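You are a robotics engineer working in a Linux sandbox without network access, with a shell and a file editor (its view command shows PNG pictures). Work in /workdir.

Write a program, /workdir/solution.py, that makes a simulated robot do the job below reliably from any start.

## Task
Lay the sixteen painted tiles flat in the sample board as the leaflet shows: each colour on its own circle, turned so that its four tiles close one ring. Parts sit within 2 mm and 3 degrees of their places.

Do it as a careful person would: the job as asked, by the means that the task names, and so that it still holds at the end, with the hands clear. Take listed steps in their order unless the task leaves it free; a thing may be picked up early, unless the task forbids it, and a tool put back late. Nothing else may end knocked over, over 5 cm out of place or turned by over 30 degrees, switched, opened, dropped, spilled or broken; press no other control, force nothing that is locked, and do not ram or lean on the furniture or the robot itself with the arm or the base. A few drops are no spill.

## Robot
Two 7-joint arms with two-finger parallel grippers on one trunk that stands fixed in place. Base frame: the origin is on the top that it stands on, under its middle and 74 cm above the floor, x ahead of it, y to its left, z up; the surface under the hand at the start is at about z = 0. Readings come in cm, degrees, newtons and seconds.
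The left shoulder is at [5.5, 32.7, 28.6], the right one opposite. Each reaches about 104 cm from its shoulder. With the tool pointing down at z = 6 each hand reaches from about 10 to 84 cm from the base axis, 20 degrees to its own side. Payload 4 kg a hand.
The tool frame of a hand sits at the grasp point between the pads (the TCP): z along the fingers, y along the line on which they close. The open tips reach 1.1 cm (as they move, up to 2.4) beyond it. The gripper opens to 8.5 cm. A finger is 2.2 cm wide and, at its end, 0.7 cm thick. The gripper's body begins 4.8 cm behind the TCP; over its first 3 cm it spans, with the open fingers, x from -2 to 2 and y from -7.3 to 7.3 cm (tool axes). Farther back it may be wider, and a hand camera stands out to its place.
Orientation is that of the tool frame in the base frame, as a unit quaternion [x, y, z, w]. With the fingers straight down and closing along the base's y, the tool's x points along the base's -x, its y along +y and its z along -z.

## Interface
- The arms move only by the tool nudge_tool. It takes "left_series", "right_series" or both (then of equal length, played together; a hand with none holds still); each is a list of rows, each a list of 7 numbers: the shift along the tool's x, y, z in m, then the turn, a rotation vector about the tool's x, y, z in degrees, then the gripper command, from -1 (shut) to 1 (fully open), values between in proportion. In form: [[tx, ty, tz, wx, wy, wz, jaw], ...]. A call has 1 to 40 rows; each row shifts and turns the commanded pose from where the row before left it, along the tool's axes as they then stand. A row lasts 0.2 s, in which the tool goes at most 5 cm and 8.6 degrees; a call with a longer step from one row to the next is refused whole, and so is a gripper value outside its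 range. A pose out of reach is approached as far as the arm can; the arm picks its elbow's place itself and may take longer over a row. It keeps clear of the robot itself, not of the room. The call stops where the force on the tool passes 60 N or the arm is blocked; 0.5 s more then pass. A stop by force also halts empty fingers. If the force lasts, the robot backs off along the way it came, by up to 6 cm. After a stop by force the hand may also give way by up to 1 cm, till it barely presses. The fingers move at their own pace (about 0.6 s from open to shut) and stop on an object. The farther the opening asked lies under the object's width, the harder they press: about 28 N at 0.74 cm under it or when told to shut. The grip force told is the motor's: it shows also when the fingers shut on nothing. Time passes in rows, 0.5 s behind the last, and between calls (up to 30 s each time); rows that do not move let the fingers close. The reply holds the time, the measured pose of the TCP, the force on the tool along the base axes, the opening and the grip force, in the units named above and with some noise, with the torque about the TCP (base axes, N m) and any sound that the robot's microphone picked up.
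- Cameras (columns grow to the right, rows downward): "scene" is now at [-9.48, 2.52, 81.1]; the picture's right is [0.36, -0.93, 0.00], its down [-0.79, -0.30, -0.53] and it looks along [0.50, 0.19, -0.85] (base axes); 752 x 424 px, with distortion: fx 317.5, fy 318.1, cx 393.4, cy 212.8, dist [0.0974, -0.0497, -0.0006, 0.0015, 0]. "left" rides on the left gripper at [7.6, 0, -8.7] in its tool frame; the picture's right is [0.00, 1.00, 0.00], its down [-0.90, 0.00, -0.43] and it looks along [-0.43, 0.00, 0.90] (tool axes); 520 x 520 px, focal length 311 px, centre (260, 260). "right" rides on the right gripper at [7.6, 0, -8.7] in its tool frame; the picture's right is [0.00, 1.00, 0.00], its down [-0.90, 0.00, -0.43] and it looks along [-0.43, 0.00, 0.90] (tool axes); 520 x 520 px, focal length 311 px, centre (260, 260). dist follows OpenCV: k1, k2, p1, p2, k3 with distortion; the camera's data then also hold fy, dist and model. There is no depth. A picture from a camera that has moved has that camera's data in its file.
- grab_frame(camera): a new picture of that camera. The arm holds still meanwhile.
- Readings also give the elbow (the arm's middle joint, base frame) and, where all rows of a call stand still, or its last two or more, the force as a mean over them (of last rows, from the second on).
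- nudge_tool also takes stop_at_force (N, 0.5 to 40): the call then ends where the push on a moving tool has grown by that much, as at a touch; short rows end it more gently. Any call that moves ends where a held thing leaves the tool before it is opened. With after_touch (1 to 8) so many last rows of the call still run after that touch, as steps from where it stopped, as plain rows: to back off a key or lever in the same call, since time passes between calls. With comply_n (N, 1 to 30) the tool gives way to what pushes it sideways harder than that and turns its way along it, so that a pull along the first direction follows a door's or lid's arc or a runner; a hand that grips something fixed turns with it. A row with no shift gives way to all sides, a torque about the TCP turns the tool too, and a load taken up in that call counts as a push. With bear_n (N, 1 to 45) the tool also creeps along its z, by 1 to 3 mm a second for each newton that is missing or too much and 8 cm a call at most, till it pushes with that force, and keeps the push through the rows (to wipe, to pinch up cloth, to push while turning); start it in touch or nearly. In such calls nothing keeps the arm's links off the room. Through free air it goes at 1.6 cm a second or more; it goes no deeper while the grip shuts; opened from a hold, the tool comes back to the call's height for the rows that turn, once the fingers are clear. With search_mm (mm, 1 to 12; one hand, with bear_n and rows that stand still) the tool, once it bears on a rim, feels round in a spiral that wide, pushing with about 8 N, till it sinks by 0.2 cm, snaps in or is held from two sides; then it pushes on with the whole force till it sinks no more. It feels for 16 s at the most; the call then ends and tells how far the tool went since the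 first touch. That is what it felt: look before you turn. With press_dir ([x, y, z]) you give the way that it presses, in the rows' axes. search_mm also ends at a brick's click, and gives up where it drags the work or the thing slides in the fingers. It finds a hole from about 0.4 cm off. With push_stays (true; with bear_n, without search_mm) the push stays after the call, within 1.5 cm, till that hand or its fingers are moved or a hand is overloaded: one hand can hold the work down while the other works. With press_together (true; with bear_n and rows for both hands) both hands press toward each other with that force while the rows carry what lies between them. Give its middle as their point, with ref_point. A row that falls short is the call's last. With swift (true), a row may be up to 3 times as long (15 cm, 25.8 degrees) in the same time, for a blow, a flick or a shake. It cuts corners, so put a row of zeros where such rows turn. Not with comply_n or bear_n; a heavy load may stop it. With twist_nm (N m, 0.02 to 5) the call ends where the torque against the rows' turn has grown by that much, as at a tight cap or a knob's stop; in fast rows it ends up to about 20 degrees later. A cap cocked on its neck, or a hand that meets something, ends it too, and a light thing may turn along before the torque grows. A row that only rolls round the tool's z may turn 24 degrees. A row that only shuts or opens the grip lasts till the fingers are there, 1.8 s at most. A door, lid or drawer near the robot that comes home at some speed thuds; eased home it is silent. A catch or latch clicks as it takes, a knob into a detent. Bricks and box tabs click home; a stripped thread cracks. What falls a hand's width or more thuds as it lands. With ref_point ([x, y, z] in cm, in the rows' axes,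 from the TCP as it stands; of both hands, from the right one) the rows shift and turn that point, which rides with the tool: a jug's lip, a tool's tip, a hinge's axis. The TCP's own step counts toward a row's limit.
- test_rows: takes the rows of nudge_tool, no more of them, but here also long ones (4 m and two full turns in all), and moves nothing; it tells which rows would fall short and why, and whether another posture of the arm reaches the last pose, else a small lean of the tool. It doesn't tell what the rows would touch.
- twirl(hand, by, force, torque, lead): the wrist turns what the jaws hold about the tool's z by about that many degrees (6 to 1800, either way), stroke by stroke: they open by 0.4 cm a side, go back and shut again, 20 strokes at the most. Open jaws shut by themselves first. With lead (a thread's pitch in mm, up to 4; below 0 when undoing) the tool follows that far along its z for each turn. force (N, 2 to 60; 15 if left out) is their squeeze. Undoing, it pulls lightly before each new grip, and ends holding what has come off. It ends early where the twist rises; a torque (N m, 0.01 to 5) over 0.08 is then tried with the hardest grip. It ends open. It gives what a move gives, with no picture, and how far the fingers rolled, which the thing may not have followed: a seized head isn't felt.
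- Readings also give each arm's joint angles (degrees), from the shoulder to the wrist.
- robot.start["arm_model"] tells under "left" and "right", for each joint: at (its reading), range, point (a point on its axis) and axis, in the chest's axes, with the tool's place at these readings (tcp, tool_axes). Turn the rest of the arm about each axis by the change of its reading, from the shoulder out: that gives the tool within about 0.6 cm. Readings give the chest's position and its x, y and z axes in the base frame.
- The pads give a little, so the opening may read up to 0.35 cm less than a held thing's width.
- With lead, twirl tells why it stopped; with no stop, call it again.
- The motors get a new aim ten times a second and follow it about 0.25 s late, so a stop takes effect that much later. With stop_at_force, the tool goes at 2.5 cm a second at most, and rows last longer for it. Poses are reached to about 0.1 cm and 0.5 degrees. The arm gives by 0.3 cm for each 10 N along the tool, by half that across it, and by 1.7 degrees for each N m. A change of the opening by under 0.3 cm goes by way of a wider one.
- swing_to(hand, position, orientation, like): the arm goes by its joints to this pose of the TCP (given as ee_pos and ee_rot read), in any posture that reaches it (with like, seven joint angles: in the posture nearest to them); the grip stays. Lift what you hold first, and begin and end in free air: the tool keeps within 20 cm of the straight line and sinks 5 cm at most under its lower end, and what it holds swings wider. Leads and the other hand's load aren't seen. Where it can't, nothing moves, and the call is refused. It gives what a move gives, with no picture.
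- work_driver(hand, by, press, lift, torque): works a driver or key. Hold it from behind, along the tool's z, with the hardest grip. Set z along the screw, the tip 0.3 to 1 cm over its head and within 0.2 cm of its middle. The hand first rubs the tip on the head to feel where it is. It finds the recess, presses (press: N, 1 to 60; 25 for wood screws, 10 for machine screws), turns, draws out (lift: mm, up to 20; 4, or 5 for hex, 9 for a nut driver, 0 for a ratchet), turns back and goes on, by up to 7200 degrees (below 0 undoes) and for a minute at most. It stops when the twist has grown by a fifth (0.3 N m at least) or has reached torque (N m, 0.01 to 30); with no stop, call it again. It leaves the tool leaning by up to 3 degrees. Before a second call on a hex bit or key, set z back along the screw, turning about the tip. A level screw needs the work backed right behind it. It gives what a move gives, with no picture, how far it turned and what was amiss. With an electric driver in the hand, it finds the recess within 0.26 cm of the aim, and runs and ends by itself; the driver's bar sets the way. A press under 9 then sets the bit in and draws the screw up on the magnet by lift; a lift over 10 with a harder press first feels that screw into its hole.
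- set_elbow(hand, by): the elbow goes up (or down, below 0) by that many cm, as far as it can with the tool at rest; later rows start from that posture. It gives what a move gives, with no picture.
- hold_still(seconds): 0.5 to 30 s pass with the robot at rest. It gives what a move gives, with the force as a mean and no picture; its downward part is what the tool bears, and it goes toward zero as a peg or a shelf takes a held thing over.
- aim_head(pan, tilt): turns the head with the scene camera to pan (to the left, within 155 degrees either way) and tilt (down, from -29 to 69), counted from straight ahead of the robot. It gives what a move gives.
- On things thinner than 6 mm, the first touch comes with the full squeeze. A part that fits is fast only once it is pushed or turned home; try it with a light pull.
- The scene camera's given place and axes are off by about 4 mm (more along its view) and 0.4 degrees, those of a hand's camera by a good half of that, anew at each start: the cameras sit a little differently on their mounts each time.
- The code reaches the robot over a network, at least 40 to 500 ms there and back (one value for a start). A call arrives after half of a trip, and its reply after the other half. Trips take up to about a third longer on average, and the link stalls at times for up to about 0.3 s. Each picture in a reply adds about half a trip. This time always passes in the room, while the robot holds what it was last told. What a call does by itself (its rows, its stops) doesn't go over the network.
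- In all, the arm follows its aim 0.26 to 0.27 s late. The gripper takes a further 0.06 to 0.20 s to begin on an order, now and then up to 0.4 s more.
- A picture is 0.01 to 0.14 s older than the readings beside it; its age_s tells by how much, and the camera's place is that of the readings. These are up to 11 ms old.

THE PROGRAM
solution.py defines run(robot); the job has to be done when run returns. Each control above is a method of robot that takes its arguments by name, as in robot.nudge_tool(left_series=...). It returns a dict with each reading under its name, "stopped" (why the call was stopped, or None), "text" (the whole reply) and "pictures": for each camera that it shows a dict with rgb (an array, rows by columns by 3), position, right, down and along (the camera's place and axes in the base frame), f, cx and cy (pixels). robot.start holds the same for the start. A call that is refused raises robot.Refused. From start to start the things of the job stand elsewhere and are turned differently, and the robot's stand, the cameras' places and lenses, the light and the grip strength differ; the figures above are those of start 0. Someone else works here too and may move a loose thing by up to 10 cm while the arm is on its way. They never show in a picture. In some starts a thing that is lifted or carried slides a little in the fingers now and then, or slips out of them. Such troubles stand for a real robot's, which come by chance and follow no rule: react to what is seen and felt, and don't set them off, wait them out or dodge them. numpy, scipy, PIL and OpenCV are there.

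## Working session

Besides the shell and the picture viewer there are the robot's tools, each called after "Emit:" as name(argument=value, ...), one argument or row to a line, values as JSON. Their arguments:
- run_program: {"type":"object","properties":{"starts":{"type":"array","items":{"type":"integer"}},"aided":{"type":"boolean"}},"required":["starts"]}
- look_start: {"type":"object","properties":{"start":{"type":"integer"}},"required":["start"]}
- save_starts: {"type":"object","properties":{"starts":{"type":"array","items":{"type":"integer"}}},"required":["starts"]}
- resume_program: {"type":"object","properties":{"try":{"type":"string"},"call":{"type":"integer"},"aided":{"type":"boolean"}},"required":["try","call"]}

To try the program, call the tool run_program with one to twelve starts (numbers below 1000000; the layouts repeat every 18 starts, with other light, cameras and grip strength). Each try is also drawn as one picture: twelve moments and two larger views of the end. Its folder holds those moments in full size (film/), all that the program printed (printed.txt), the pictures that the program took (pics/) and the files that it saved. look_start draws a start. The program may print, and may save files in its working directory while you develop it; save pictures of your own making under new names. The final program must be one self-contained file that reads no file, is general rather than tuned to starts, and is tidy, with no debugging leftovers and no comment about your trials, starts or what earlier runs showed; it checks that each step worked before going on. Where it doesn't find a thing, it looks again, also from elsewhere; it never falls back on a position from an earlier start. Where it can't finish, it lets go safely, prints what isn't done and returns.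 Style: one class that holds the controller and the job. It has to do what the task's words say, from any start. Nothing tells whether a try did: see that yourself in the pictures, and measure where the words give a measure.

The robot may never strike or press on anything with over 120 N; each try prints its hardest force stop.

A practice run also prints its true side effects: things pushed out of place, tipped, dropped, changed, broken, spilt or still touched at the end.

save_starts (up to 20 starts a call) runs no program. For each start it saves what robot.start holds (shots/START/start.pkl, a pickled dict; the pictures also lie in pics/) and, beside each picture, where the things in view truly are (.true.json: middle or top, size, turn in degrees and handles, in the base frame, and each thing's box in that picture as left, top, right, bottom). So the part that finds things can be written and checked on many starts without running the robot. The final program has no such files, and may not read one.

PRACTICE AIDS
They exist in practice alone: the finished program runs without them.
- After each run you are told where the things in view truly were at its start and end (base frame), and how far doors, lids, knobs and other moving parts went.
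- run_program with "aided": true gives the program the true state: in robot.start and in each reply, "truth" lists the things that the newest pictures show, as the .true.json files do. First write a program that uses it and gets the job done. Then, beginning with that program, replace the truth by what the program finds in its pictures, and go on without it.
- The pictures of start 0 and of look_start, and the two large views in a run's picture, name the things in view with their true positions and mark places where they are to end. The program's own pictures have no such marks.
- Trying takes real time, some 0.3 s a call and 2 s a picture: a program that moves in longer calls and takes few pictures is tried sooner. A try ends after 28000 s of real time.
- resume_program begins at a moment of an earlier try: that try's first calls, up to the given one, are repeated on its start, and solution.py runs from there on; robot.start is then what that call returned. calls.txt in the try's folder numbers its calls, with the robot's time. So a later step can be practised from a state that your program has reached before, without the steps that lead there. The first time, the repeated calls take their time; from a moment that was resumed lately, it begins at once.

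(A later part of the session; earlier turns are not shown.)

Emit:
run_program(
  starts=[2002,2003,2004,2005,2006,2007,2008,2009,2010,2011,2012,2013],
)

```text
start 2002: the program ran to its end; ended at 845 s after 387 calls; force stops 0; side effects: none; picture: runs/025_start2002/film.png
truly, at the start (base frame, cm): sample board middle [45.8, 2.7, 1.1], turned 4.0 degrees; orange tile middle [68.6, 1.6, 0.5], turned -117.0 degrees; orange tile middle [26.9, -1.3, 0.5], turned -11.0 degrees; orange tile middle [33.3, -17.5, 0.5], turned -1.0 degrees; orange tile middle [76.3, -27.4, 0.5], turned 159.0 degrees; blue tile middle [19.1, 11.7, 0.5], turned 92.0 degrees; blue tile middle [14.6, 20.5, 0.5], turned -174.0 degrees; blue tile middle [32.2, -27.6, 0.5], turned 99.0 degrees; blue tile middle [85.8, 12.7, 0.5], turned 90.0 degrees; green tile middle [70.2, 12.5, 0.5], turned 86.0 degrees; green tile middle [27.3, 12.6, 0.5], turned -4.0 degrees; green tile middle [18.7, -8.4, 0.5], turned 50.0 degrees; green tile middle [95.1, 4.4, 0.5], turned -106.0 degrees; grey tile middle [45.2, -18.2, 0.5], turned -80.0 degrees; grey tile middle [71.2, -16.6, 0.5], turned -87.0 degrees; grey tile middle [58.3, -22.7, 0.5], turned -161.0 degrees
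truly, at the end (base frame, cm): sample board middle [45.8, 2.7, 1.1], turned 4.0 degrees; orange tile middle [42.2, 6.6, 2.3], turned -86.0 degrees; orange tile middle [36.7, 11.6, 2.3], turned 94.0 degrees; orange tile middle [41.9, 11.9, 2.3], turned 4.0 degrees; orange tile middle [37.0, 6.3, 2.3], turned -176.0 degrees; blue tile middle [48.6, 12.3, 2.3], turned 94.0 degrees; blue tile middle [48.9, 7.1, 2.3], turned -176.0 degrees; blue tile middle [53.9, 12.6, 2.3], turned 4.0 degrees; blue tile middle [54.2, 7.3, 2.3], turned -87.0 degrees; green tile middle [43.0, -5.4, 2.3], turned -86.0 degrees; green tile middle [42.7, -0.1, 2.3], turned 4.0 degrees; green tile middle [37.4, -0.4, 2.3], turned 94.0 degrees; green tile middle [37.7, -5.7, 2.3], turned -176.0 degrees; grey tile middle [54.7, 0.7, 2.3], turned 4.0 degrees; grey tile middle [55.0, -4.6, 2.3], turned -86.0 degrees; grey tile middle [49.7, -4.9, 2.3], turned -177.0 degrees
All sixteen tiles are laid.

start 2003: the program ran to its end; ended at 717 s after 374 calls; force stops 0; side effects: none; picture: runs/025_start2003/film.png
truly, at the start (base frame, cm): sample board middle [46.2, 4.1, 1.1], turned 1.0 degrees; orange tile middle [67.4, -25.3, 0.5], turned 3.0 degrees; orange tile middle [42.3, -20.9, 0.5], turned 34.0 degrees; orange tile middle [31.5, -28.1, 0.5], turned 39.0 degrees; orange tile middle [67.3, -6.8, 0.5], turned 74.0 degrees; blue tile middle [19.6, 14.2, 0.5], turned 166.0 degrees; blue tile middle [22.1, -14.4, 0.5], turned 45.0 degrees; blue tile middle [19.8, -0.2, 0.5], turned 51.0 degrees; blue tile middle [86.2, -10.9, 0.5], turned -74.0 degrees; green tile middle [69.6, 9.0, 0.5], turned -160.0 degrees; green tile middle [27.7, 14.7, 0.5], turned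 23.0 degrees; green tile middle [8.2, 17.2, 0.5], turned -163.0 degrees; green tile middle [55.4, -16.9, 0.5], turned -46.0 degrees; grey tile middle [54.5, -27.0, 0.5], turned 44.0 degrees; grey tile middle [72.6, 20.1, 0.5], turned 86.0 degrees; grey tile middle [86.1, 11.9, 0.5], turned -139.0 degrees
truly, at the end (base frame, cm): sample board middle [46.2, 4.1, 1.1], turned 1.0 degrees; orange tile middle [42.7, 13.4, 2.3], turned 1.0 degrees; orange tile middle [37.5, 8.0, 2.3], turned -178.0 degrees; orange tile middle [42.8, 8.2, 2.3], turned -89.0 degrees; orange tile middle [37.4, 13.3, 2.3], turned 91.0 degrees; blue tile middle [49.5, 8.3, 2.3], turned -179.0 degrees; blue tile middle [54.8, 8.4, 2.3], turned -89.0 degrees; blue tile middle [49.3, 13.6, 2.3], turned 91.0 degrees; blue tile middle [54.7, 13.7, 2.3], turned 1.0 degrees; green tile middle [37.6, 1.3, 2.3], turned 91.0 degrees; green tile middle [42.9, 1.4, 2.3], turned 1.0 degrees; green tile middle [37.8, -4.0, 2.3], turned -179.0 degrees; green tile middle [43.0, -3.9, 2.3], turned -89.0 degrees; grey tile middle [54.9, 1.7, 2.3], turned 1.0 degrees; grey tile middle [49.6, 1.6, 2.3], turned 91.0 degrees; grey tile middle [49.7, -3.7, 2.3], turned -179.0 degrees
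All sixteen tiles are laid.

start 2004: the program ran to its end; ended at 714 s after 360 calls; force stops 0; side effects: none; picture: runs/025_start2004/film.png
truly, at the start (base frame, cm): sample board middle [44.3, 5.1, 1.1], turned -3.0 degrees; orange tile middle [80.2, 4.1, 0.5], turned -56.0 degrees; orange tile middle [12.0, 10.9, 0.5], turned 86.0 degrees; orange tile middle [10.8, -0.9, 0.5], turned -86.0 degrees; orange tile middle [72.3, -6.6, 0.5], turned -48.0 degrees; blue tile middle [32.1, -13.5, 0.5], turned -1.0 degrees; blue tile middle [33.6, -20.5, 0.5], turned -90.0 degrees; blue tile middle [25.3, -5.4, 0.5], turned -84.0 degrees; blue tile middle [77.3, 12.2, 0.5], turned -164.0 degrees; green tile middle [88.9, -3.3, 0.5], turned 172.0 degrees; green tile middle [24.4, 16.9, 0.5], turned 42.0 degrees; green tile middle [47.7, -20.8, 0.5], turned -1.0 degrees; green tile middle [59.3, -24.5, 0.5], turned -162.0 degrees; grey tile middle [73.0, -19.1, 0.5], turned -151.0 degrees; grey tile middle [62.9, -6.8, 0.5], turned -12.0 degrees; grey tile middle [68.0, 7.6, 0.5], turned -62.0 degrees
truly, at the end (base frame, cm): sample board middle [47.0, 3.7, 1.1], turned -5.0 degrees; orange tile middle [44.0, 8.0, 2.3], turned -95.0 degrees; orange tile middle [39.2, 13.8, 2.3], turned 85.0 degrees; orange tile middle [38.7, 8.5, 2.3], turned 175.0 degrees; orange tile middle [44.5, 13.4, 2.3], turned -5.0 degrees; blue tile middle [56.4, 12.3, 2.3], turned -5.0 degrees; blue tile middle [51.2, 12.8, 2.3], turned 85.0 degrees; blue tile middle [55.9, 7.0, 2.3], turned -95.0 degrees; blue tile middle [50.7, 7.5, 2.3], turned 175.0 degrees; green tile middle [37.7, -3.4, 2.3], turned 175.0 degrees; green tile middle [38.1, 1.8,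 2.3], turned 85.0 degrees; green tile middle [43.4, 1.4, 2.3], turned -5.0 degrees; green tile middle [43.0, -3.9, 2.3], turned -95.0 degrees; grey tile middle [54.9, -4.9, 2.3], turned -95.0 degrees; grey tile middle [55.4, 0.4, 2.3], turned -5.0 degrees; grey tile middle [50.1, 0.9, 2.3], turned 85.0 degrees
Trouble: the board is not where it seemed to be.
All sixteen tiles are laid.

start 2005: the program ran to its end; ended at 809 s after 411 calls; force stops 0; side effects: none; picture: runs/025_start2005/film.png
truly, at the start (base frame, cm): sample board middle [45.7, 2.0, 1.1], turned -1.0 degrees; orange tile middle [83.0, -6.2, 0.5], turned 7.0 degrees; orange tile middle [26.1, -16.5, 0.5], turned -162.0 degrees; orange tile middle [13.6, 1.2, 0.5], turned -174.0 degrees; orange tile middle [51.5, -18.3, 0.5], turned -34.0 degrees; blue tile middle [8.7, 9.9, 0.5], turned 104.0 degrees; blue tile middle [6.1, -17.1, 0.5], turned 71.0 degrees; blue tile middle [42.5, -22.6, 0.5], turned -110.0 degrees; blue tile middle [79.5, 11.5, 0.5], turned -80.0 degrees; green tile middle [64.4, -9.9, 0.5], turned 174.0 degrees; green tile middle [27.1, 3.2, 0.5], turned 58.0 degrees; green tile middle [33.9, -15.9, 0.5], turned 180.0 degrees; green tile middle [65.8, -18.0, 0.5], turned -126.0 degrees; grey tile middle [90.5, 1.6, 0.5], turned -14.0 degrees; grey tile middle [72.6, -8.2, 0.5], turned -75.0 degrees; grey tile middle [66.8, 9.3, 0.5], turned 119.0 degrees
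truly, at the end (base frame, cm): sample board middle [45.7, 2.0, 1.1], turned -1.0 degrees; orange tile middle [37.3, 11.6, 2.3], turned 88.0 degrees; orange tile middle [37.2, 6.3, 2.3], turned 179.0 degrees; orange tile middle [42.5, 6.2, 2.3], turned -91.0 degrees; orange tile middle [42.6, 11.5, 2.3], turned -1.0 degrees; blue tile middle [49.2, 6.0, 2.3], turned 178.0 degrees; blue tile middle [49.3, 11.4, 2.3], turned 89.0 degrees; blue tile middle [54.4, 6.0, 2.3], turned -91.0 degrees; blue tile middle [54.6, 11.3, 2.3], turned -1.0 degrees; green tile middle [42.4, -0.5, 2.3], turned -1.0 degrees; green tile middle [37.0, -0.4, 2.3], turned 89.0 degrees; green tile middle [36.9, -5.7, 2.3], turned 179.0 degrees; green tile middle [42.2, -5.8, 2.3], turned -91.0 degrees; grey tile middle [48.9, -6.0, 2.3], turned 179.0 degrees; grey tile middle [54.2, -6.1, 2.3], turned -91.0 degrees; grey tile middle [54.4, -0.8, 2.3], turned -1.0 degrees
The blue tile is not in the fingers; looking for it.
The grey tile is not in the fingers; looking for it.
All sixteen tiles are laid.

start 2006: the program ran to its end; ended at 803 s after 375 calls; force stops 0; side effects: none; picture: runs/025_start2006/film.png
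truly, at the start (base frame, cm): sample board middle [44.5, 2.1, 1.1], turned 0.0 degrees; orange tile middle [86.5, -13.6, 0.5], turned 165.0 degrees; orange tile middle [33.2, -18.1, 0.5], turned 145.0 degrees; orange tile middle [35.6, -28.1, 0.5], turned -114.0 degrees; orange tile middle [73.8, 8.2, 0.5], turned -102.0 degrees; blue tile middle [7.6, -18.5, 0.5], turned -148.0 degrees; blue tile middle [23.7, -2.6, 0.5], turned 173.0 degrees; blue tile middle [19.9, 19.4, 0.5], turned 69.0 degrees; blue tile middle [84.7, 15.4, 0.5], turned 126.0 degrees; green tile middle [78.1, -1.6, 0.5], turned -49.0 degrees; green tile middle [23.7, 11.2, 0.5], turned 20.0 degrees; green tile middle [8.0, 7.8, 0.5], turned -85.0 degrees; green tile middle [75.5, 16.7, 0.5], turned 36.0 degrees; grey tile middle [75.0, -13.0, 0.5], turned -128.0 degrees; grey tile middle [54.4, -20.5, 0.5], turned 8.0 degrees; grey tile middle [68.0, -1.9, 0.5], turned -121.0 degrees
truly, at the end (base frame, cm): sample board middle [44.5, 2.1, 1.1], turned 0.0 degrees; orange tile middle [35.9, 11.5, 2.3], turned 90.0 degrees; orange tile middle [35.9, 6.3, 2.3], turned -180.0 degrees; orange tile middle [41.2, 6.2, 2.3], turned -90.0 degrees; orange tile middle [41.2, 11.5, 2.3], turned 0.0 degrees; blue tile middle [53.2, 11.5, 2.3], turned 1.0 degrees; blue tile middle [47.9, 6.2, 2.3], turned 180.0 degrees; blue tile middle [47.9, 11.6, 2.3], turned 90.0 degrees; blue tile middle [53.2, 6.2, 2.3], turned -90.0 degrees; green tile middle [35.8, -0.4, 2.3], turned 90.0 degrees; green tile middle [41.2, -0.5, 2.3], turned 0.0 degrees; green tile middle [41.1, -5.7, 2.3], turned -90.0 degrees; green tile middle [35.8, -5.8, 2.3], turned 180.0 degrees; grey tile middle [47.9, -0.4, 2.3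], turned 90.0 degrees; grey tile middle [53.1, -0.4, 2.3], turned 0.0 degrees; grey tile middle [53.1, -5.7, 2.3], turned -90.0 degrees
All sixteen tiles are laid.

start 2007: the program ran to its end; ended at 1065 s after 508 calls; force stops 0; side effects: none; picture: runs/025_start2007/film.png
truly, at the start (base frame, cm): sample board middle [51.0, 1.7, 1.1], turned 0.0 degrees; orange tile middle [96.4, -17.9, 0.5], turned -2.0 degrees; orange tile middle [29.9, -5.8, 0.5], turned 130.0 degrees; orange tile middle [20.5, -4.4, 0.5], turned -83.0 degrees; orange tile middle [83.3, -1.8, 0.5], turned 71.0 degrees; blue tile middle [9.5, -5.1, 0.5], turned 137.0 degrees; blue tile middle [15.4, 8.3, 0.5], turned -64.0 degrees; blue tile middle [30.9, 4.7, 0.5], turned -136.0 degrees; blue tile middle [58.0, -23.7, 0.5], turned 114.0 degrees; green tile middle [96.4, 5.2, 0.5], turned -158.0 degrees; green tile middle [33.2, 13.4, 0.5], turned 170.0 degrees; green tile middle [35.8, -17.3, 0.5], turned 64.0 degrees; green tile middle [75.0, 22.7, 0.5], turned -23.0 degrees; grey tile middle [69.6, -17.4, 0.5], turned -167.0 degrees; grey tile middle [71.5, -6.7, 0.5], turned -3.0 degrees; grey tile middle [70.9, 4.6, 0.5], turned -137.0 degrees
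truly, at the end (base frame, cm): sample board middle [51.0, 1.7, 1.1], turned 0.0 degrees; orange tile middle [42.4, 11.1, 2.3], turned 90.0 degrees; orange tile middle [42.4, 5.9, 2.3], turned -180.0 degrees; orange tile middle [47.7, 5.9, 2.3], turned -91.0 degrees; orange tile middle [47.7, 11.2, 2.3], turned 0.0 degrees; blue tile middle [59.6, 11.1, 2.3], turned 0.0 degrees; blue tile middle [59.7, 5.9, 2.3], turned -90.0 degrees; blue tile middle [54.4, 5.8, 2.3], turned -180.0 degrees; blue tile middle [54.4, 11.2, 2.3], turned 90.0 degrees; green tile middle [47.7, -6.2, 2.3], turned -91.0 degrees; green tile middle [42.4, -6.2, 2.3], turned -180.0 degrees; green tile middle [42.4, -0.8, 2.3], turned 90.0 degrees; green tile middle [47.7, -0.8, 2.3], turned 0.0 degrees; grey tile middle [54.4, -0.8, 2.3], turned 90.0 degrees; grey tile middle [59.7, -0.8, 2.3], turned 0.0 degrees; grey tile middle [59.7, -6.1, 2.3], turned -90.0 degrees
The orange tile is not in the fingers; looking for it.
The orange tile is not in the fingers; looking for it.
The orange tile is not in the fingers; looking for it.
The green tile is not in the fingers; looking for it.
The green tile is not in the fingers; looking for it.
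The green tile is not in the fingers; looking for it.
All sixteen tiles are laid.

start 2008: the program ran to its end; ended at 906 s after 435 calls; force stops 0; side effects: none; picture: runs/025_start2008/film.png
truly, at the start (base frame, cm): sample board middle [46.9, 1.0, 1.1], turned 0.0 degrees; orange tile middle [93.8, 0.7, 0.5], turned 133.0 degrees; orange tile middle [28.0, -2.3, 0.5], turned -65.0 degrees; orange tile middle [16.7, 23.3, 0.5], turned 85.0 degrees; orange tile middle [67.9, -6.8, 0.5], turned -52.0 degrees; blue tile middle [25.1, 13.8, 0.5], turned -86.0 degrees; blue tile middle [30.3, -19.2, 0.5], turned -52.0 degrees; blue tile middle [19.6, -17.1, 0.5], turned 78.0 degrees; blue tile middle [54.2, -22.5, 0.5], turned -123.0 degrees; green tile middle [71.9, -23.2, 0.5], turned -165.0 degrees; green tile middle [11.4, -6.1, 0.5], turned 174.0 degrees; green tile middle [16.8, 9.0, 0.5], turned 173.0 degrees; green tile middle [66.2, 12.3, 0.5], turned 2.0 degrees; grey tile middle [80.5, 17.2, 0.5], turned 55.0 degrees; grey tile middle [69.2, 3.9, 0.5], turned 15.0 degrees; grey tile middle [80.1, -16.4, 0.5], turned 161.0 degrees
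truly, at the end (base frame, cm): sample board middle [46.9, 1.0, 1.1], turned 0.0 degrees; orange tile middle [38.2, 10.4, 2.3], turned 90.0 degrees; orange tile middle [43.5, 5.1, 2.3], turned -90.0 degrees; orange tile middle [38.2, 5.1, 2.3], turned -180.0 degrees; orange tile middle [43.4, 10.4, 2.3], turned 0.0 degrees; blue tile middle [55.5, 5.2, 2.3], turned -90.0 degrees; blue tile middle [55.4, 10.5, 2.3], turned 0.0 degrees; blue tile middle [50.2, 10.5, 2.3], turned 90.0 degrees; blue tile middle [50.2, 5.2, 2.3], turned -180.0 degrees; green tile middle [38.3, -1.5, 2.3], turned 90.0 degrees; green tile middle [43.6, -6.9, 2.3], turned -90.0 degrees; green tile middle [38.2, -6.8, 2.3], turned -180.0 degrees; green tile middle [43.5, -1.6, 2.3], turned 0.0 degrees; grey tile middle [50.3, -6.8, 2.3], turned -179.0 degrees; grey tile middle [50.2, -1.5, 2.3], turned 91.0 degrees; grey tile middle [55.5, -6.8, 2.3], turned -90.0 degrees
The orange tile is not in the fingers; looking for it.
The orange tile is not in the fingers; looking for it.
The blue tile is not in the fingers; looking for it.
All sixteen tiles are laid.

start 2009: the program ran to its end; ended at 888 s after 396 calls; force stops 0; side effects: none; picture: runs/025_start2009/film.png
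truly, at the start (base frame, cm): sample board middle [45.2, 1.6, 1.1], turned -4.0 degrees; orange tile middle [62.8, -25.5, 0.5], turned -106.0 degrees; orange tile middle [5.5, -20.8, 0.5], turned -69.0 degrees; orange tile middle [15.2, -22.1, 0.5], turned -155.0 degrees; orange tile middle [63.3, 2.2, 0.5], turned 103.0 degrees; blue tile middle [23.9, 9.3, 0.5], turned 61.0 degrees; blue tile middle [26.6, -5.6, 0.5], turned 153.0 degrees; blue tile middle [26.6, -18.9, 0.5], turned 143.0 degrees; blue tile middle [51.0, -20.0, 0.5], turned -163.0 degrees; green tile middle [92.2, 6.2, 0.5], turned -94.0 degrees; green tile middle [14.9, 14.8, 0.5], turned -132.0 degrees; green tile middle [14.1, 3.1, 0.5], turned -156.0 degrees; green tile middle [69.8, 12.6, 0.5], turned -135.0 degrees; grey tile middle [72.8, -4.4, 0.5], turned 21.0 degrees; grey tile middle [80.4, 11.4, 0.5], turned -148.0 degrees; grey tile middle [72.2, -13.0, 0.5], turned -178.0 degrees
truly, at the end (base frame, cm): sample board middle [45.2, 1.6, 1.1], turned -4.0 degrees; orange tile middle [42.1, 6.0, 2.3], turned -93.0 degrees; orange tile middle [37.2, 11.6, 2.3], turned 86.0 degrees; orange tile middle [36.8, 6.3, 2.3], turned 176.0 degrees; orange tile middle [42.4, 11.2, 2.3], turned -4.0 degrees; blue tile middle [49.1, 10.9, 2.3], turned 87.0 degrees; blue tile middle [54.1, 5.2, 2.3], turned -93.0 degrees; blue tile middle [54.4, 10.6, 2.3], turned -4.0 degrees; blue tile middle [48.8, 5.6, 2.3], turned 176.0 degrees; green tile middle [41.7, -0.7, 2.3], turned -4.0 degrees; green tile middle [41.4, -6.0, 2.3], turned -94.0 degrees; green tile middle [36.1, -5.7, 2.3], turned 176.0 degrees; green tile middle [36.4, -0.4, 2.3], turned 86.0 degrees; grey tile middle [53.7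, -1.4, 2.3], turned -3.0 degrees; grey tile middle [53.3, -6.7, 2.3], turned -93.0 degrees; grey tile middle [48.1, -6.4, 2.3], turned 176.0 degrees
All sixteen tiles are laid.

start 2010: the program ran to its end; ended at 848 s after 430 calls; force stops 0; side effects: none; picture: runs/025_start2010/film.png
truly, at the start (base frame, cm): sample board middle [47.9, 5.1, 1.1], turned 1.0 degrees; orange tile middle [72.7, 7.3, 0.5], turned -164.0 degrees; orange tile middle [15.0, -7.9, 0.5], turned -171.0 degrees; orange tile middle [9.9, -0.2, 0.5], turned -180.0 degrees; orange tile middle [54.8, -15.0, 0.5], turned 161.0 degrees; blue tile middle [25.0, 11.4, 0.5], turned -12.0 degrees; blue tile middle [20.4, -21.8, 0.5], turned 83.0 degrees; blue tile middle [24.8, 2.8, 0.5], turned -112.0 degrees; blue tile middle [81.3, 23.5, 0.5], turned 91.0 degrees; green tile middle [74.0, -22.8, 0.5], turned -84.0 degrees; green tile middle [11.6, 22.0, 0.5], turned -115.0 degrees; green tile middle [12.2, 6.8, 0.5], turned 90.0 degrees; green tile middle [77.3, -14.3, 0.5], turned 75.0 degrees; grey tile middle [61.0, -22.7, 0.5], turned 8.0 degrees; grey tile middle [67.7, -7.4, 0.5], turned -34.0 degrees; grey tile middle [86.9, 0.2, 0.5], turned 18.0 degrees
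truly, at the end (base frame, cm): sample board middle [47.9, 5.1, 1.1], turned 1.0 degrees; orange tile middle [39.2, 14.4, 2.3], turned 91.0 degrees; orange tile middle [39.2, 9.1, 2.3], turned -180.0 degrees; orange tile middle [44.5, 14.5, 2.3], turned 1.0 degrees; orange tile middle [44.6, 9.2, 2.3], turned -89.0 degrees; blue tile middle [56.4, 14.6, 2.3], turned 1.0 degrees; blue tile middle [51.3, 9.3, 2.3], turned -179.0 degrees; blue tile middle [56.6, 9.3, 2.3], turned -89.0 degrees; blue tile middle [51.2, 14.6, 2.3], turned 91.0 degrees; green tile middle [44.6, 2.5, 2.3], turned 0.0 degrees; green tile middle [44.7, -2.8, 2.3], turned -89.0 degrees; green tile middle [39.3, 2.4, 2.3], turned 90.0 degrees; green tile middle [39.4, -2.9, 2.3], turned -179.0 degrees; grey tile middle [56.6, 2.6, 2.3], turned 1.0 degrees; grey tile middle [56.6, -2.7, 2.3], turned -89.0 degrees; grey tile middle [51.3, 2.6, 2.3], turned 90.0 degrees
The orange tile is not in the fingers; looking for it.
The grey tile is not in the fingers; looking for it.
All sixteen tiles are laid.

start 2011: the program ran to its end; ended at 750 s after 360 calls; force stops 0; side effects: none; picture: runs/025_start2011/film.png
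truly, at the start (base frame, cm): sample board middle [46.8, -3.8, 1.1], turned 93.0 degrees; orange tile middle [87.2, -3.6, 0.5], turned -173.0 degrees; orange tile middle [20.0, 2.1, 0.5], turned 17.0 degrees; orange tile middle [9.5, -6.4, 0.5], turned 126.0 degrees; orange tile middle [67.8, -22.4, 0.5], turned 84.0 degrees; blue tile middle [38.3, 15.0, 0.5], turned 110.0 degrees; blue tile middle [27.0, -10.9, 0.5], turned -42.0 degrees; blue tile middle [20.1, -23.8, 0.5], turned -6.0 degrees; blue tile middle [82.4, 19.6, 0.5], turned 130.0 degrees; green tile middle [71.2, 15.2, 0.5], turned 3.0 degrees; green tile middle [14.1, 25.3, 0.5], turned 118.0 degrees; green tile middle [26.6, 10.4, 0.5], turned 88.0 degrees; green tile middle [66.2, 6.1, 0.5], turned 150.0 degrees; grey tile middle [66.6, -6.4, 0.5], turned -84.0 degrees; grey tile middle [75.3, 0.0, 0.5], turned -28.0 degrees; grey tile middle [48.4, 15.6, 0.5], turned 90.0 degrees
truly, at the end (base frame, cm): sample board middle [46.8, -3.8, 1.1], turned 93.0 degrees; orange tile middle [37.8, -12.8, 2.3], turned -177.0 degrees; orange tile middle [42.8, -7.3, 2.3], turned 3.0 degrees; orange tile middle [43.1, -12.6, 2.3], turned -87.0 degrees; orange tile middle [37.6, -7.6, 2.3], turned 93.0 degrees; blue tile middle [37.2, -0.9, 2.3], turned -177.0 degrees; blue tile middle [42.5, -0.6, 2.3], turned -87.0 degrees; blue tile middle [42.3, 4.7, 2.3], turned 3.0 degrees; blue tile middle [37.0, 4.4, 2.3], turned 93.0 degrees; green tile middle [54.8, -6.7, 2.3], turned 2.0 degrees; green tile middle [55.1, -12.0, 2.3], turned -87.0 degrees; green tile middle [49.7, -12.3, 2.3], turned -177.0 degrees; green tile middle [49.5, -7.0, 2.3], turned 93.0 degrees; grey tile middle [54.4, 0.0,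 2.3], turned -87.0 degrees; grey tile middle [54.3, 5.2, 2.3], turned 3.0 degrees; grey tile middle [48.9, 5.0, 2.3], turned 93.0 degrees
All sixteen tiles are laid.

start 2012: the program ran to its end; ended at 751 s after 379 calls; force stops 0; side effects: none; picture: runs/025_start2012/film.png
truly, at the start (base frame, cm): sample board middle [46.2, 3.0, 1.1], turned -3.0 degrees; orange tile middle [80.1, -20.2, 0.5], turned 19.0 degrees; orange tile middle [14.4, 13.5, 0.5], turned -123.0 degrees; orange tile middle [12.2, 5.2, 0.5], turned 20.0 degrees; orange tile middle [50.7, -20.4, 0.5], turned 19.0 degrees; blue tile middle [22.6, -22.1, 0.5], turned 164.0 degrees; blue tile middle [24.5, -6.3, 0.5], turned 83.0 degrees; blue tile middle [39.5, -17.0, 0.5], turned 157.0 degrees; blue tile middle [83.2, -3.8, 0.5], turned -176.0 degrees; green tile middle [67.0, 5.4, 0.5], turned 19.0 degrees; green tile middle [23.2, 15.5, 0.5], turned -157.0 degrees; green tile middle [27.5, 2.8, 0.5], turned -85.0 degrees; green tile middle [75.3, 8.8, 0.5], turned 50.0 degrees; grey tile middle [66.4, 12.8, 0.5], turned -85.0 degrees; grey tile middle [93.2, -14.5, 0.5], turned 159.0 degrees; grey tile middle [60.8, -17.0, 0.5], turned 141.0 degrees
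truly, at the end (base frame, cm): sample board middle [46.2, 3.0, 1.1], turned -3.0 degrees; orange tile middle [37.9, 12.9, 2.3], turned 88.0 degrees; orange tile middle [43.0, 7.4, 2.3], turned -93.0 degrees; orange tile middle [37.7, 7.5, 2.3], turned 177.0 degrees; orange tile middle [43.2, 12.6, 2.3], turned -2.0 degrees; blue tile middle [55.0, 6.7, 2.3], turned -93.0 degrees; blue tile middle [50.0, 12.3, 2.3], turned 87.0 degrees; blue tile middle [49.7, 7.0, 2.3], turned 177.0 degrees; blue tile middle [55.2, 12.0, 2.3], turned -2.0 degrees; green tile middle [37.4, 0.9, 2.3], turned 87.0 degrees; green tile middle [37.1, -4.4, 2.3], turned 177.0 degrees; green tile middle [42.4, -4.7, 2.3], turned -93.0 degrees; green tile middle [42.7, 0.6, 2.3], turned -3.0 degrees; grey tile middle [54.5, -5.2, 2.3], turned -93.0 degrees; grey tile middle [49.4, 0.3, 2.3], turned 87.0 degrees; grey tile middle [49.2, -5.0, 2.3], turned 177.0 degrees
The green tile is not in the fingers; looking for it.
All sixteen tiles are laid.

start 2013: the program ran to its end; ended at 931 s after 475 calls; force stops 0; side effects: none; picture: runs/025_start2013/film.png
truly, at the start (base frame, cm): sample board middle [24.1, 13.2, 1.1], turned -96.0 degrees; orange tile middle [44.8, -20.2, 0.5], turned 94.0 degrees; orange tile middle [30.8, 33.1, 0.5], turned 18.0 degrees; orange tile middle [35.8, 45.7, 0.5], turned 90.0 degrees; orange tile middle [42.8, 8.2, 0.5], turned -89.0 degrees; blue tile middle [40.5, 34.6, 0.5], turned 51.0 degrees; blue tile middle [27.1, 44.8, 0.5], turned 103.0 degrees; blue tile middle [28.3, -34.1, 0.5], turned -31.0 degrees; green tile middle [2.2, -22.3, 0.5], turned -162.0 degrees; green tile middle [35.9, 52.9, 0.5], turned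 -74.0 degrees; green tile middle [11.2, 58.1, 0.5], turned 62.0 degrees; green tile middle [29.1, -19.1, 0.5], turned 18.0 degrees; grey tile middle [13.9, -7.3, 0.5], turned 51.0 degrees; grey tile middle [31.2, -5.7, 0.5], turned -108.0 degrees; grey tile middle [45.9, -9.4, 0.5], turned -4.0 degrees; grey tile middle [18.0, 32.3, 0.5], turned 112.0 degrees
truly, at the end (base frame, cm): sample board middle [24.1, 13.2, 1.1], turned -96.0 degrees; orange tile middle [29.1, 21.4, 2.3], turned 84.0 degrees; orange tile middle [34.4, 20.9, 2.3], turned -6.0 degrees; orange tile middle [28.6, 16.1, 2.3], turned 174.0 degrees; orange tile middle [33.8, 15.6, 2.3], turned -96.0 degrees; blue tile middle [27.8, 9.4, 2.3], turned 84.0 degrees; blue tile middle [32.5, 3.6, 2.3], turned -96.0 degrees; blue tile middle [27.3, 4.2, 2.3], turned 174.0 degrees; blue tile middle [33.1, 8.9, 2.3], turned -6.0 degrees; green tile middle [16.6, 17.4, 2.3], turned 174.0 degrees; green tile middle [21.9, 16.8, 2.3], turned -96.0 degrees; green tile middle [17.2, 22.6, 2.3], turned 84.0 degrees; green tile middle [22.5, 22.1, 2.3], turned -6.0 degrees; grey tile middle [15.9, 10.8, 2.3], turned 84.0 degrees; grey tile middle [20.6, 4.9, 2.3], turned -96.0 degrees; grey tile middle [21.2, 10.2, 2.3], turned -6.0 degrees
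The orange tile is not in the fingers; looking for it.
The green tile is not in the fingers; looking for it.
All sixteen tiles are laid.
```

```bash
cd /workdir/dev; cat > /tmp/ends.txt <<'E'
2002 45.8 2.7 4|o 42.2 6.6 -86;o 36.7 11.6 94;o 41.9 11.9 4;o 37.0 6.3 -176;b 48.6 12.3 94;b 48.9 7.1 -176;b 53.9 12.6 4;b 54.2 7.3 -87;g 43.0 -5.4 -86;g 42.7 -0.1 4;g 37.4 -0.4 94;g 37.7 -5.7 -176;y 54.7 0.7 4;y 55.0 -4.6 -86;y 49.7 -4.9 -177
2003 46.2 4.1 1|o 42.7 13.4 1;o 37.5 8.0 -178;o 42.8 8.2 -89;o 37.4 13.3 91;b 49.5 8.3 -179;b 54.8 8.4 -89;b 49.3 13.6 91;b 54.7 13.7 1;g 37.6 1.3 91;g 42.9 1.4 1;g 37.8 -4.0 -179;g 43.0 -3.9 -89;y 54.9 1.7 1;y 49.6 1.6 91;y 49.7 -3.7 -179
2004 47.0 3.7 -5|o 44.0 8.0 -95;o 39.2 13.8 85;o 38.7 8.5 175;o 44.5 13.4 -5;b 56.4 12.3 -5;b 51.2 12.8 85;b 55.9 7.0 -95;b 50.7 7.5 175;g 37.7 -3.4 175;g 38.1 1.8 85;g 43.4 1.4 -5;g 43.0 -3.9 -95;y 54.9 -4.9 -95;y 55.4 0.4 -5;y 50.1 0.9 85
2005 45.7 2.0 -1|o 37.3 11.6 88;o 37.2 6.3 179;o 42.5 6.2 -91;o 42.6 11.5 -1;b 49.2 6.0 178;b 49.3 11.4 89;b 54.4 6.0 -91;b 54.6 11.3 -1;g 42.4 -0.5 -1;g 37.0 -0.4 89;g 36.9 -5.7 179;g 42.2 -5.8 -91;y 48.9 -6.0 179;y 54.2 -6.1 -91;y 54.4 -0.8 -1
2006 44.5 2.1 0|o 35.9 11.5 90;o 35.9 6.3 -180;o 41.2 6.2 -90;o 41.2 11.5 0;b 53.2 11.5 1;b 47.9 6.2 180;b 47.9 11.6 90;b 53.2 6.2 -90;g 35.8 -0.4 90;g 41.2 -0.5 0;g 41.1 -5.7 -90;g 35.8 -5.8 180;y 47.9 -0.4 90;y 53.1 -0.4 0;y 53.1 -5.7 -90
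2007 51.0 1.7 0|o 42.4 11.1 90;o 42.4 5.9 -180;o 47.7 5.9 -91;o 47.7 11.2 0;b 59.6 11.1 0;b 59.7 5.9 -90;b 54.4 5.8 -180;b 54.4 11.2 90;g 47.7 -6.2 -91;g 42.4 -6.2 -180;g 42.4 -0.8 90;g 47.7 -0.8 0;y 54.4 -0.8 90;y 59.7 -0.8 0;y 59.7 -6.1 -90
2008 46.9 1.0 0|o 38.2 10.4 90;o 43.5 5.1 -90;o 38.2 5.1 -180;o 43.4 10.4 0;b 55.5 5.2 -90;b 55.4 10.5 0;b 50.2 10.5 90;b 50.2 5.2 -180;g 38.3 -1.5 90;g 43.6 -6.9 -90;g 38.2 -6.8 -180;g 43.5 -1.6 0;y 50.3 -6.8 -179;y 50.2 -1.5 91;y 55.5 -6.8 -90
2009 45.2 1.6 -4|o 42.1 6.0 -93;o 37.2 11.6 86;o 36.8 6.3 176;o 42.4 11.2 -4;b 49.1 10.9 87;b 54.1 5.2 -93;b 54.4 10.6 -4;b 48.8 5.6 176;g 41.7 -0.7 -4;g 41.4 -6.0 -94;g 36.1 -5.7 176;g 36.4 -0.4 86;y 53.7 -1.4 -3;y 53.3 -6.7 -93;y 48.1 -6.4 176
2010 47.9 5.1 1|o 39.2 14.4 91;o 39.2 9.1 -180;o 44.5 14.5 1;o 44.6 9.2 -89;b 56.4 14.6 1;b 51.3 9.3 -179;b 56.6 9.3 -89;b 51.2 14.6 91;g 44.6 2.5 0;g 44.7 -2.8 -89;g 39.3 2.4 90;g 39.4 -2.9 -179;y 56.6 2.6 1;y 56.6 -2.7 -89;y 51.3 2.6 90
2011 46.8 -3.8 93|o 37.8 -12.8 -177;o 42.8 -7.3 3;o 43.1 -12.6 -87;o 37.6 -7.6 93;b 37.2 -0.9 -177;b 42.5 -0.6 -87;b 42.3 4.7 3;b 37.0 4.4 93;g 54.8 -6.7 2;g 55.1 -12.0 -87;g 49.7 -12.3 -177;g 49.5 -7.0 93;y 54.4 0.0 -87;y 54.3 5.2 3;y 48.9 5.0 93
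2012 46.2 3.0 -3|o 37.9 12.9 88;o 43.0 7.4 -93;o 37.7 7.5 177;o 43.2 12.6 -2;b 55.0 6.7 -93;b 50.0 12.3 87;b 49.7 7.0 177;b 55.2 12.0 -2;g 37.4 0.9 87;g 37.1 -4.4 177;g 42.4 -4.7 -93;g 42.7 0.6 -3;y 54.5 -5.2 -93;y 49.4 0.3 87;y 49.2 -5.0 177
2013 24.1 13.2 -96|o 29.1 21.4 84;o 34.4 20.9 -6;o 28.6 16.1 174;o 33.8 15.6 -96;b 27.8 9.4 84;b 32.5 3.6 -96;b 27.3 4.2 174;b 33.1 8.9 -6;g 16.6 17.4 174;g 21.9 16.8 -96;g 17.2 22.6 84;g 22.5 22.1 -6;y 15.9 10.8 84;y 20.6 4.9 -96;y 21.2 10.2 -6
E
python3 chk.py /tmp/ends.txt; cat ../runs/025_*/printed.txt | sort | uniq -c; grep -c "not in the fingers" ../runs/025_*/printed.txt; python3 - <<'E'
import glob,cv2,numpy as np
ims=[]
for d in sorted(glob.glob('/workdir/runs/025_*')):
    f=[p for p in sorted(glob.glob(d+'/pics/*.png')) if 'scene' not in p][-1]
    im=cv2.imread(f)[60:460,60:460].copy(); cv2.putText(im,d[-4:],(5,22),0,.7,(0,0,255),2); ims.append(im)
cv2.imwrite('/tmp/m.png',np.vstack([np.hstack(ims[i:i+4]) for i in range(0,12,4)]))
E
md5sum ../solution.py ../runs/025_start2002/solution.py
```

```text
2002 worst mm 0.8 deg 0.6 distinct 15
2003 worst mm 0.7 deg 0.8 distinct 15
2004 worst mm 0.8 deg 0.1 distinct 15
2005 worst mm 1.0 deg 0.8 distinct 15
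2006 worst mm 0.9 deg 1.1 distinct 15
2007 worst mm 1.1 deg 1.1 distinct 15
2008 worst mm 1.1 deg 0.7 distinct 15
2009 worst mm 0.8 deg 0.5 distinct 15
2010 worst mm 0.9 deg 0.6 distinct 15
2011 worst mm 1.0 deg 0.7 distinct 15
2012 worst mm 0.9 deg 0.7 distinct 15
2013 worst mm 0.8 deg 0.1 distinct 15
     12 All sixteen tiles are laid.
      2 The blue tile is not in the fingers; looking for it.
      5 The green tile is not in the fingers; looking for it.
      2 The grey tile is not in the fingers; looking for it.
      7 The orange tile is not in the fingers; looking for it.
      1 Trouble: the board is not where it seemed to be.
../runs/025_start2002/printed.txt:0
../runs/025_start2003/printed.txt:0
../runs/025_start2004/printed.txt:0
../runs/025_start2005/printed.txt:2
../runs/025_start2006/printed.txt:0
../runs/025_start2007/printed.txt:6
../runs/025_start2008/printed.txt:3
../runs/025_start2009/printed.txt:0
../runs/025_start2010/printed.txt:2
../runs/025_start2011/printed.txt:0
../runs/025_start2012/printed.txt:1
../runs/025_start2013/printed.txt:2
1b7a53a7a8dcb47307c5ca39385b7cfd  ../solution.py
1b7a53a7a8dcb47307c5ca39385b7cfd  ../runs/025_start2002/solution.py
```

View /tmp/m.png

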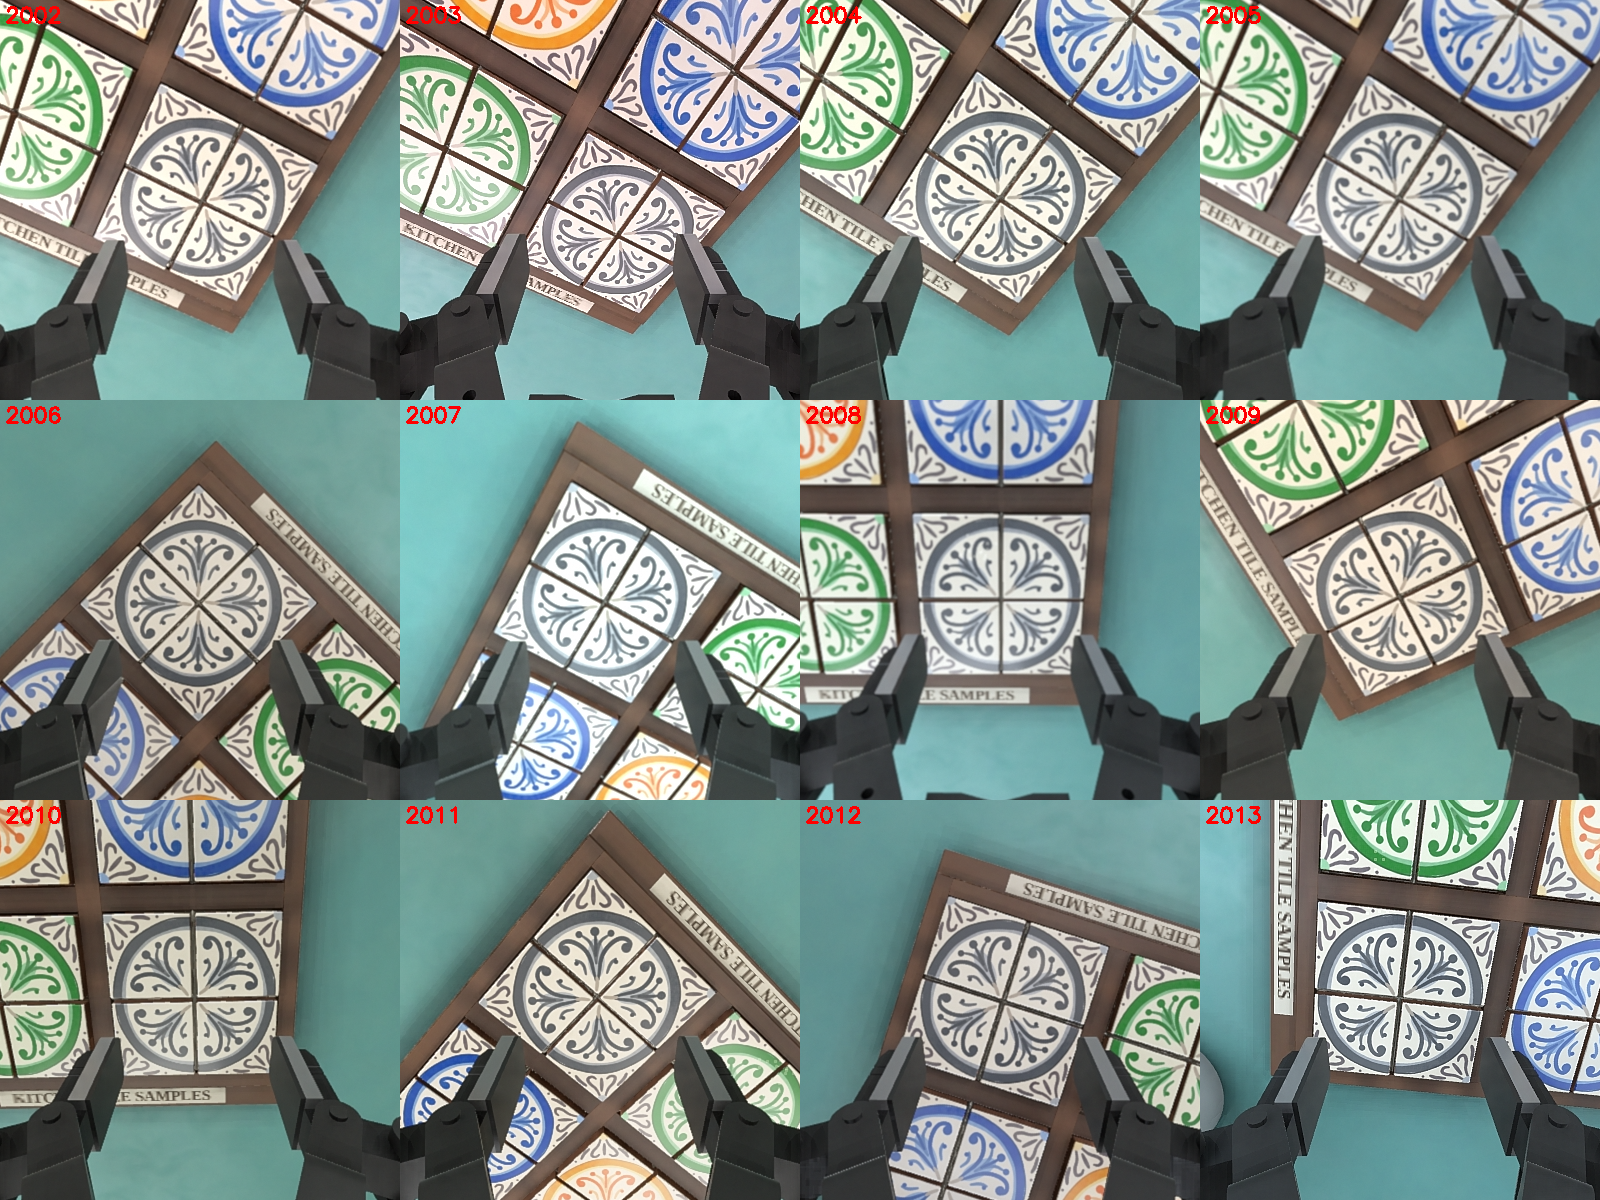

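View /workdir/runs/025_start2004/film.png

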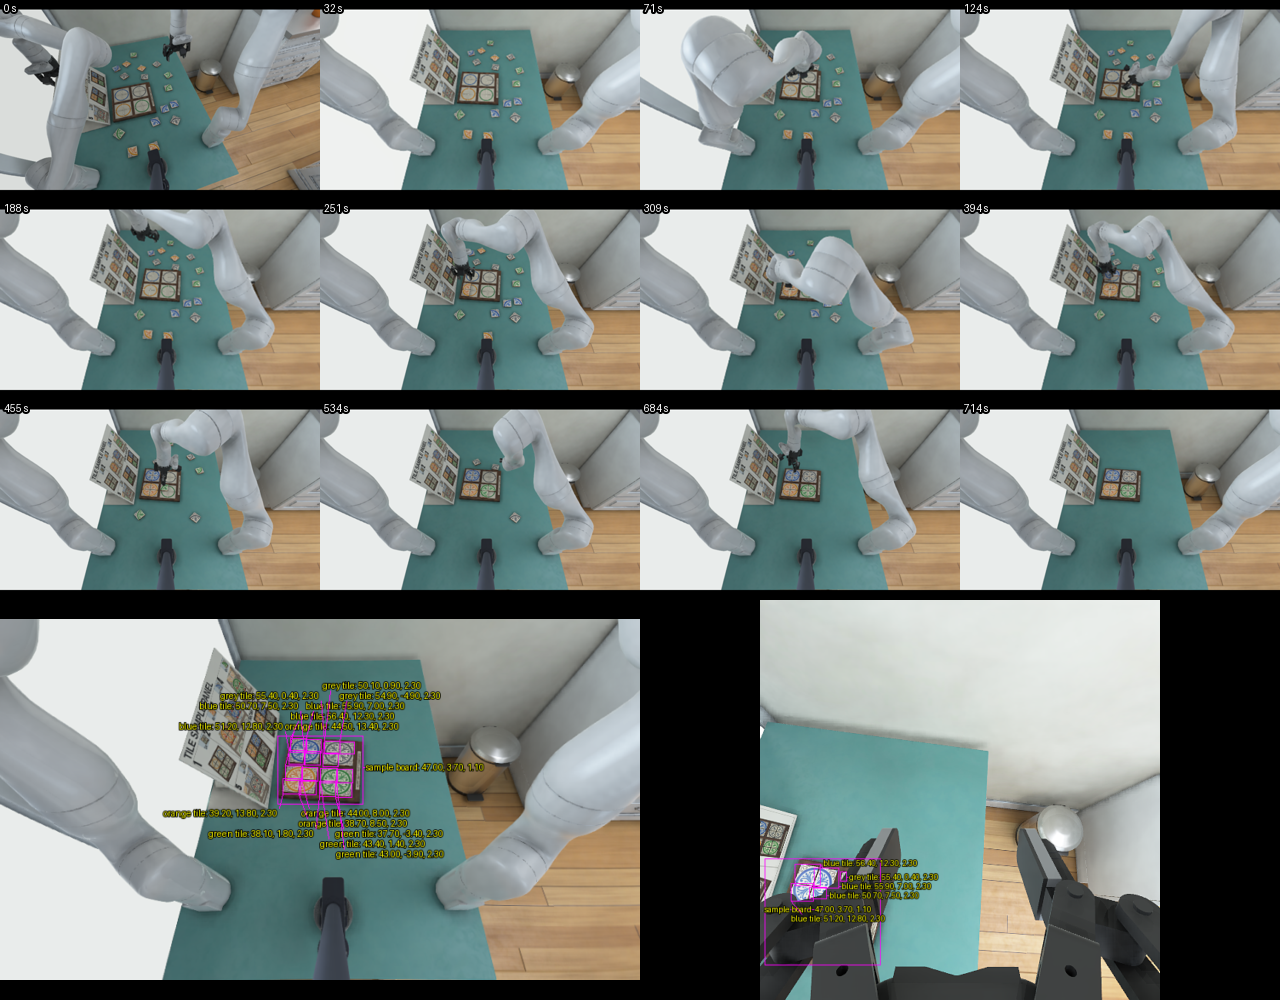

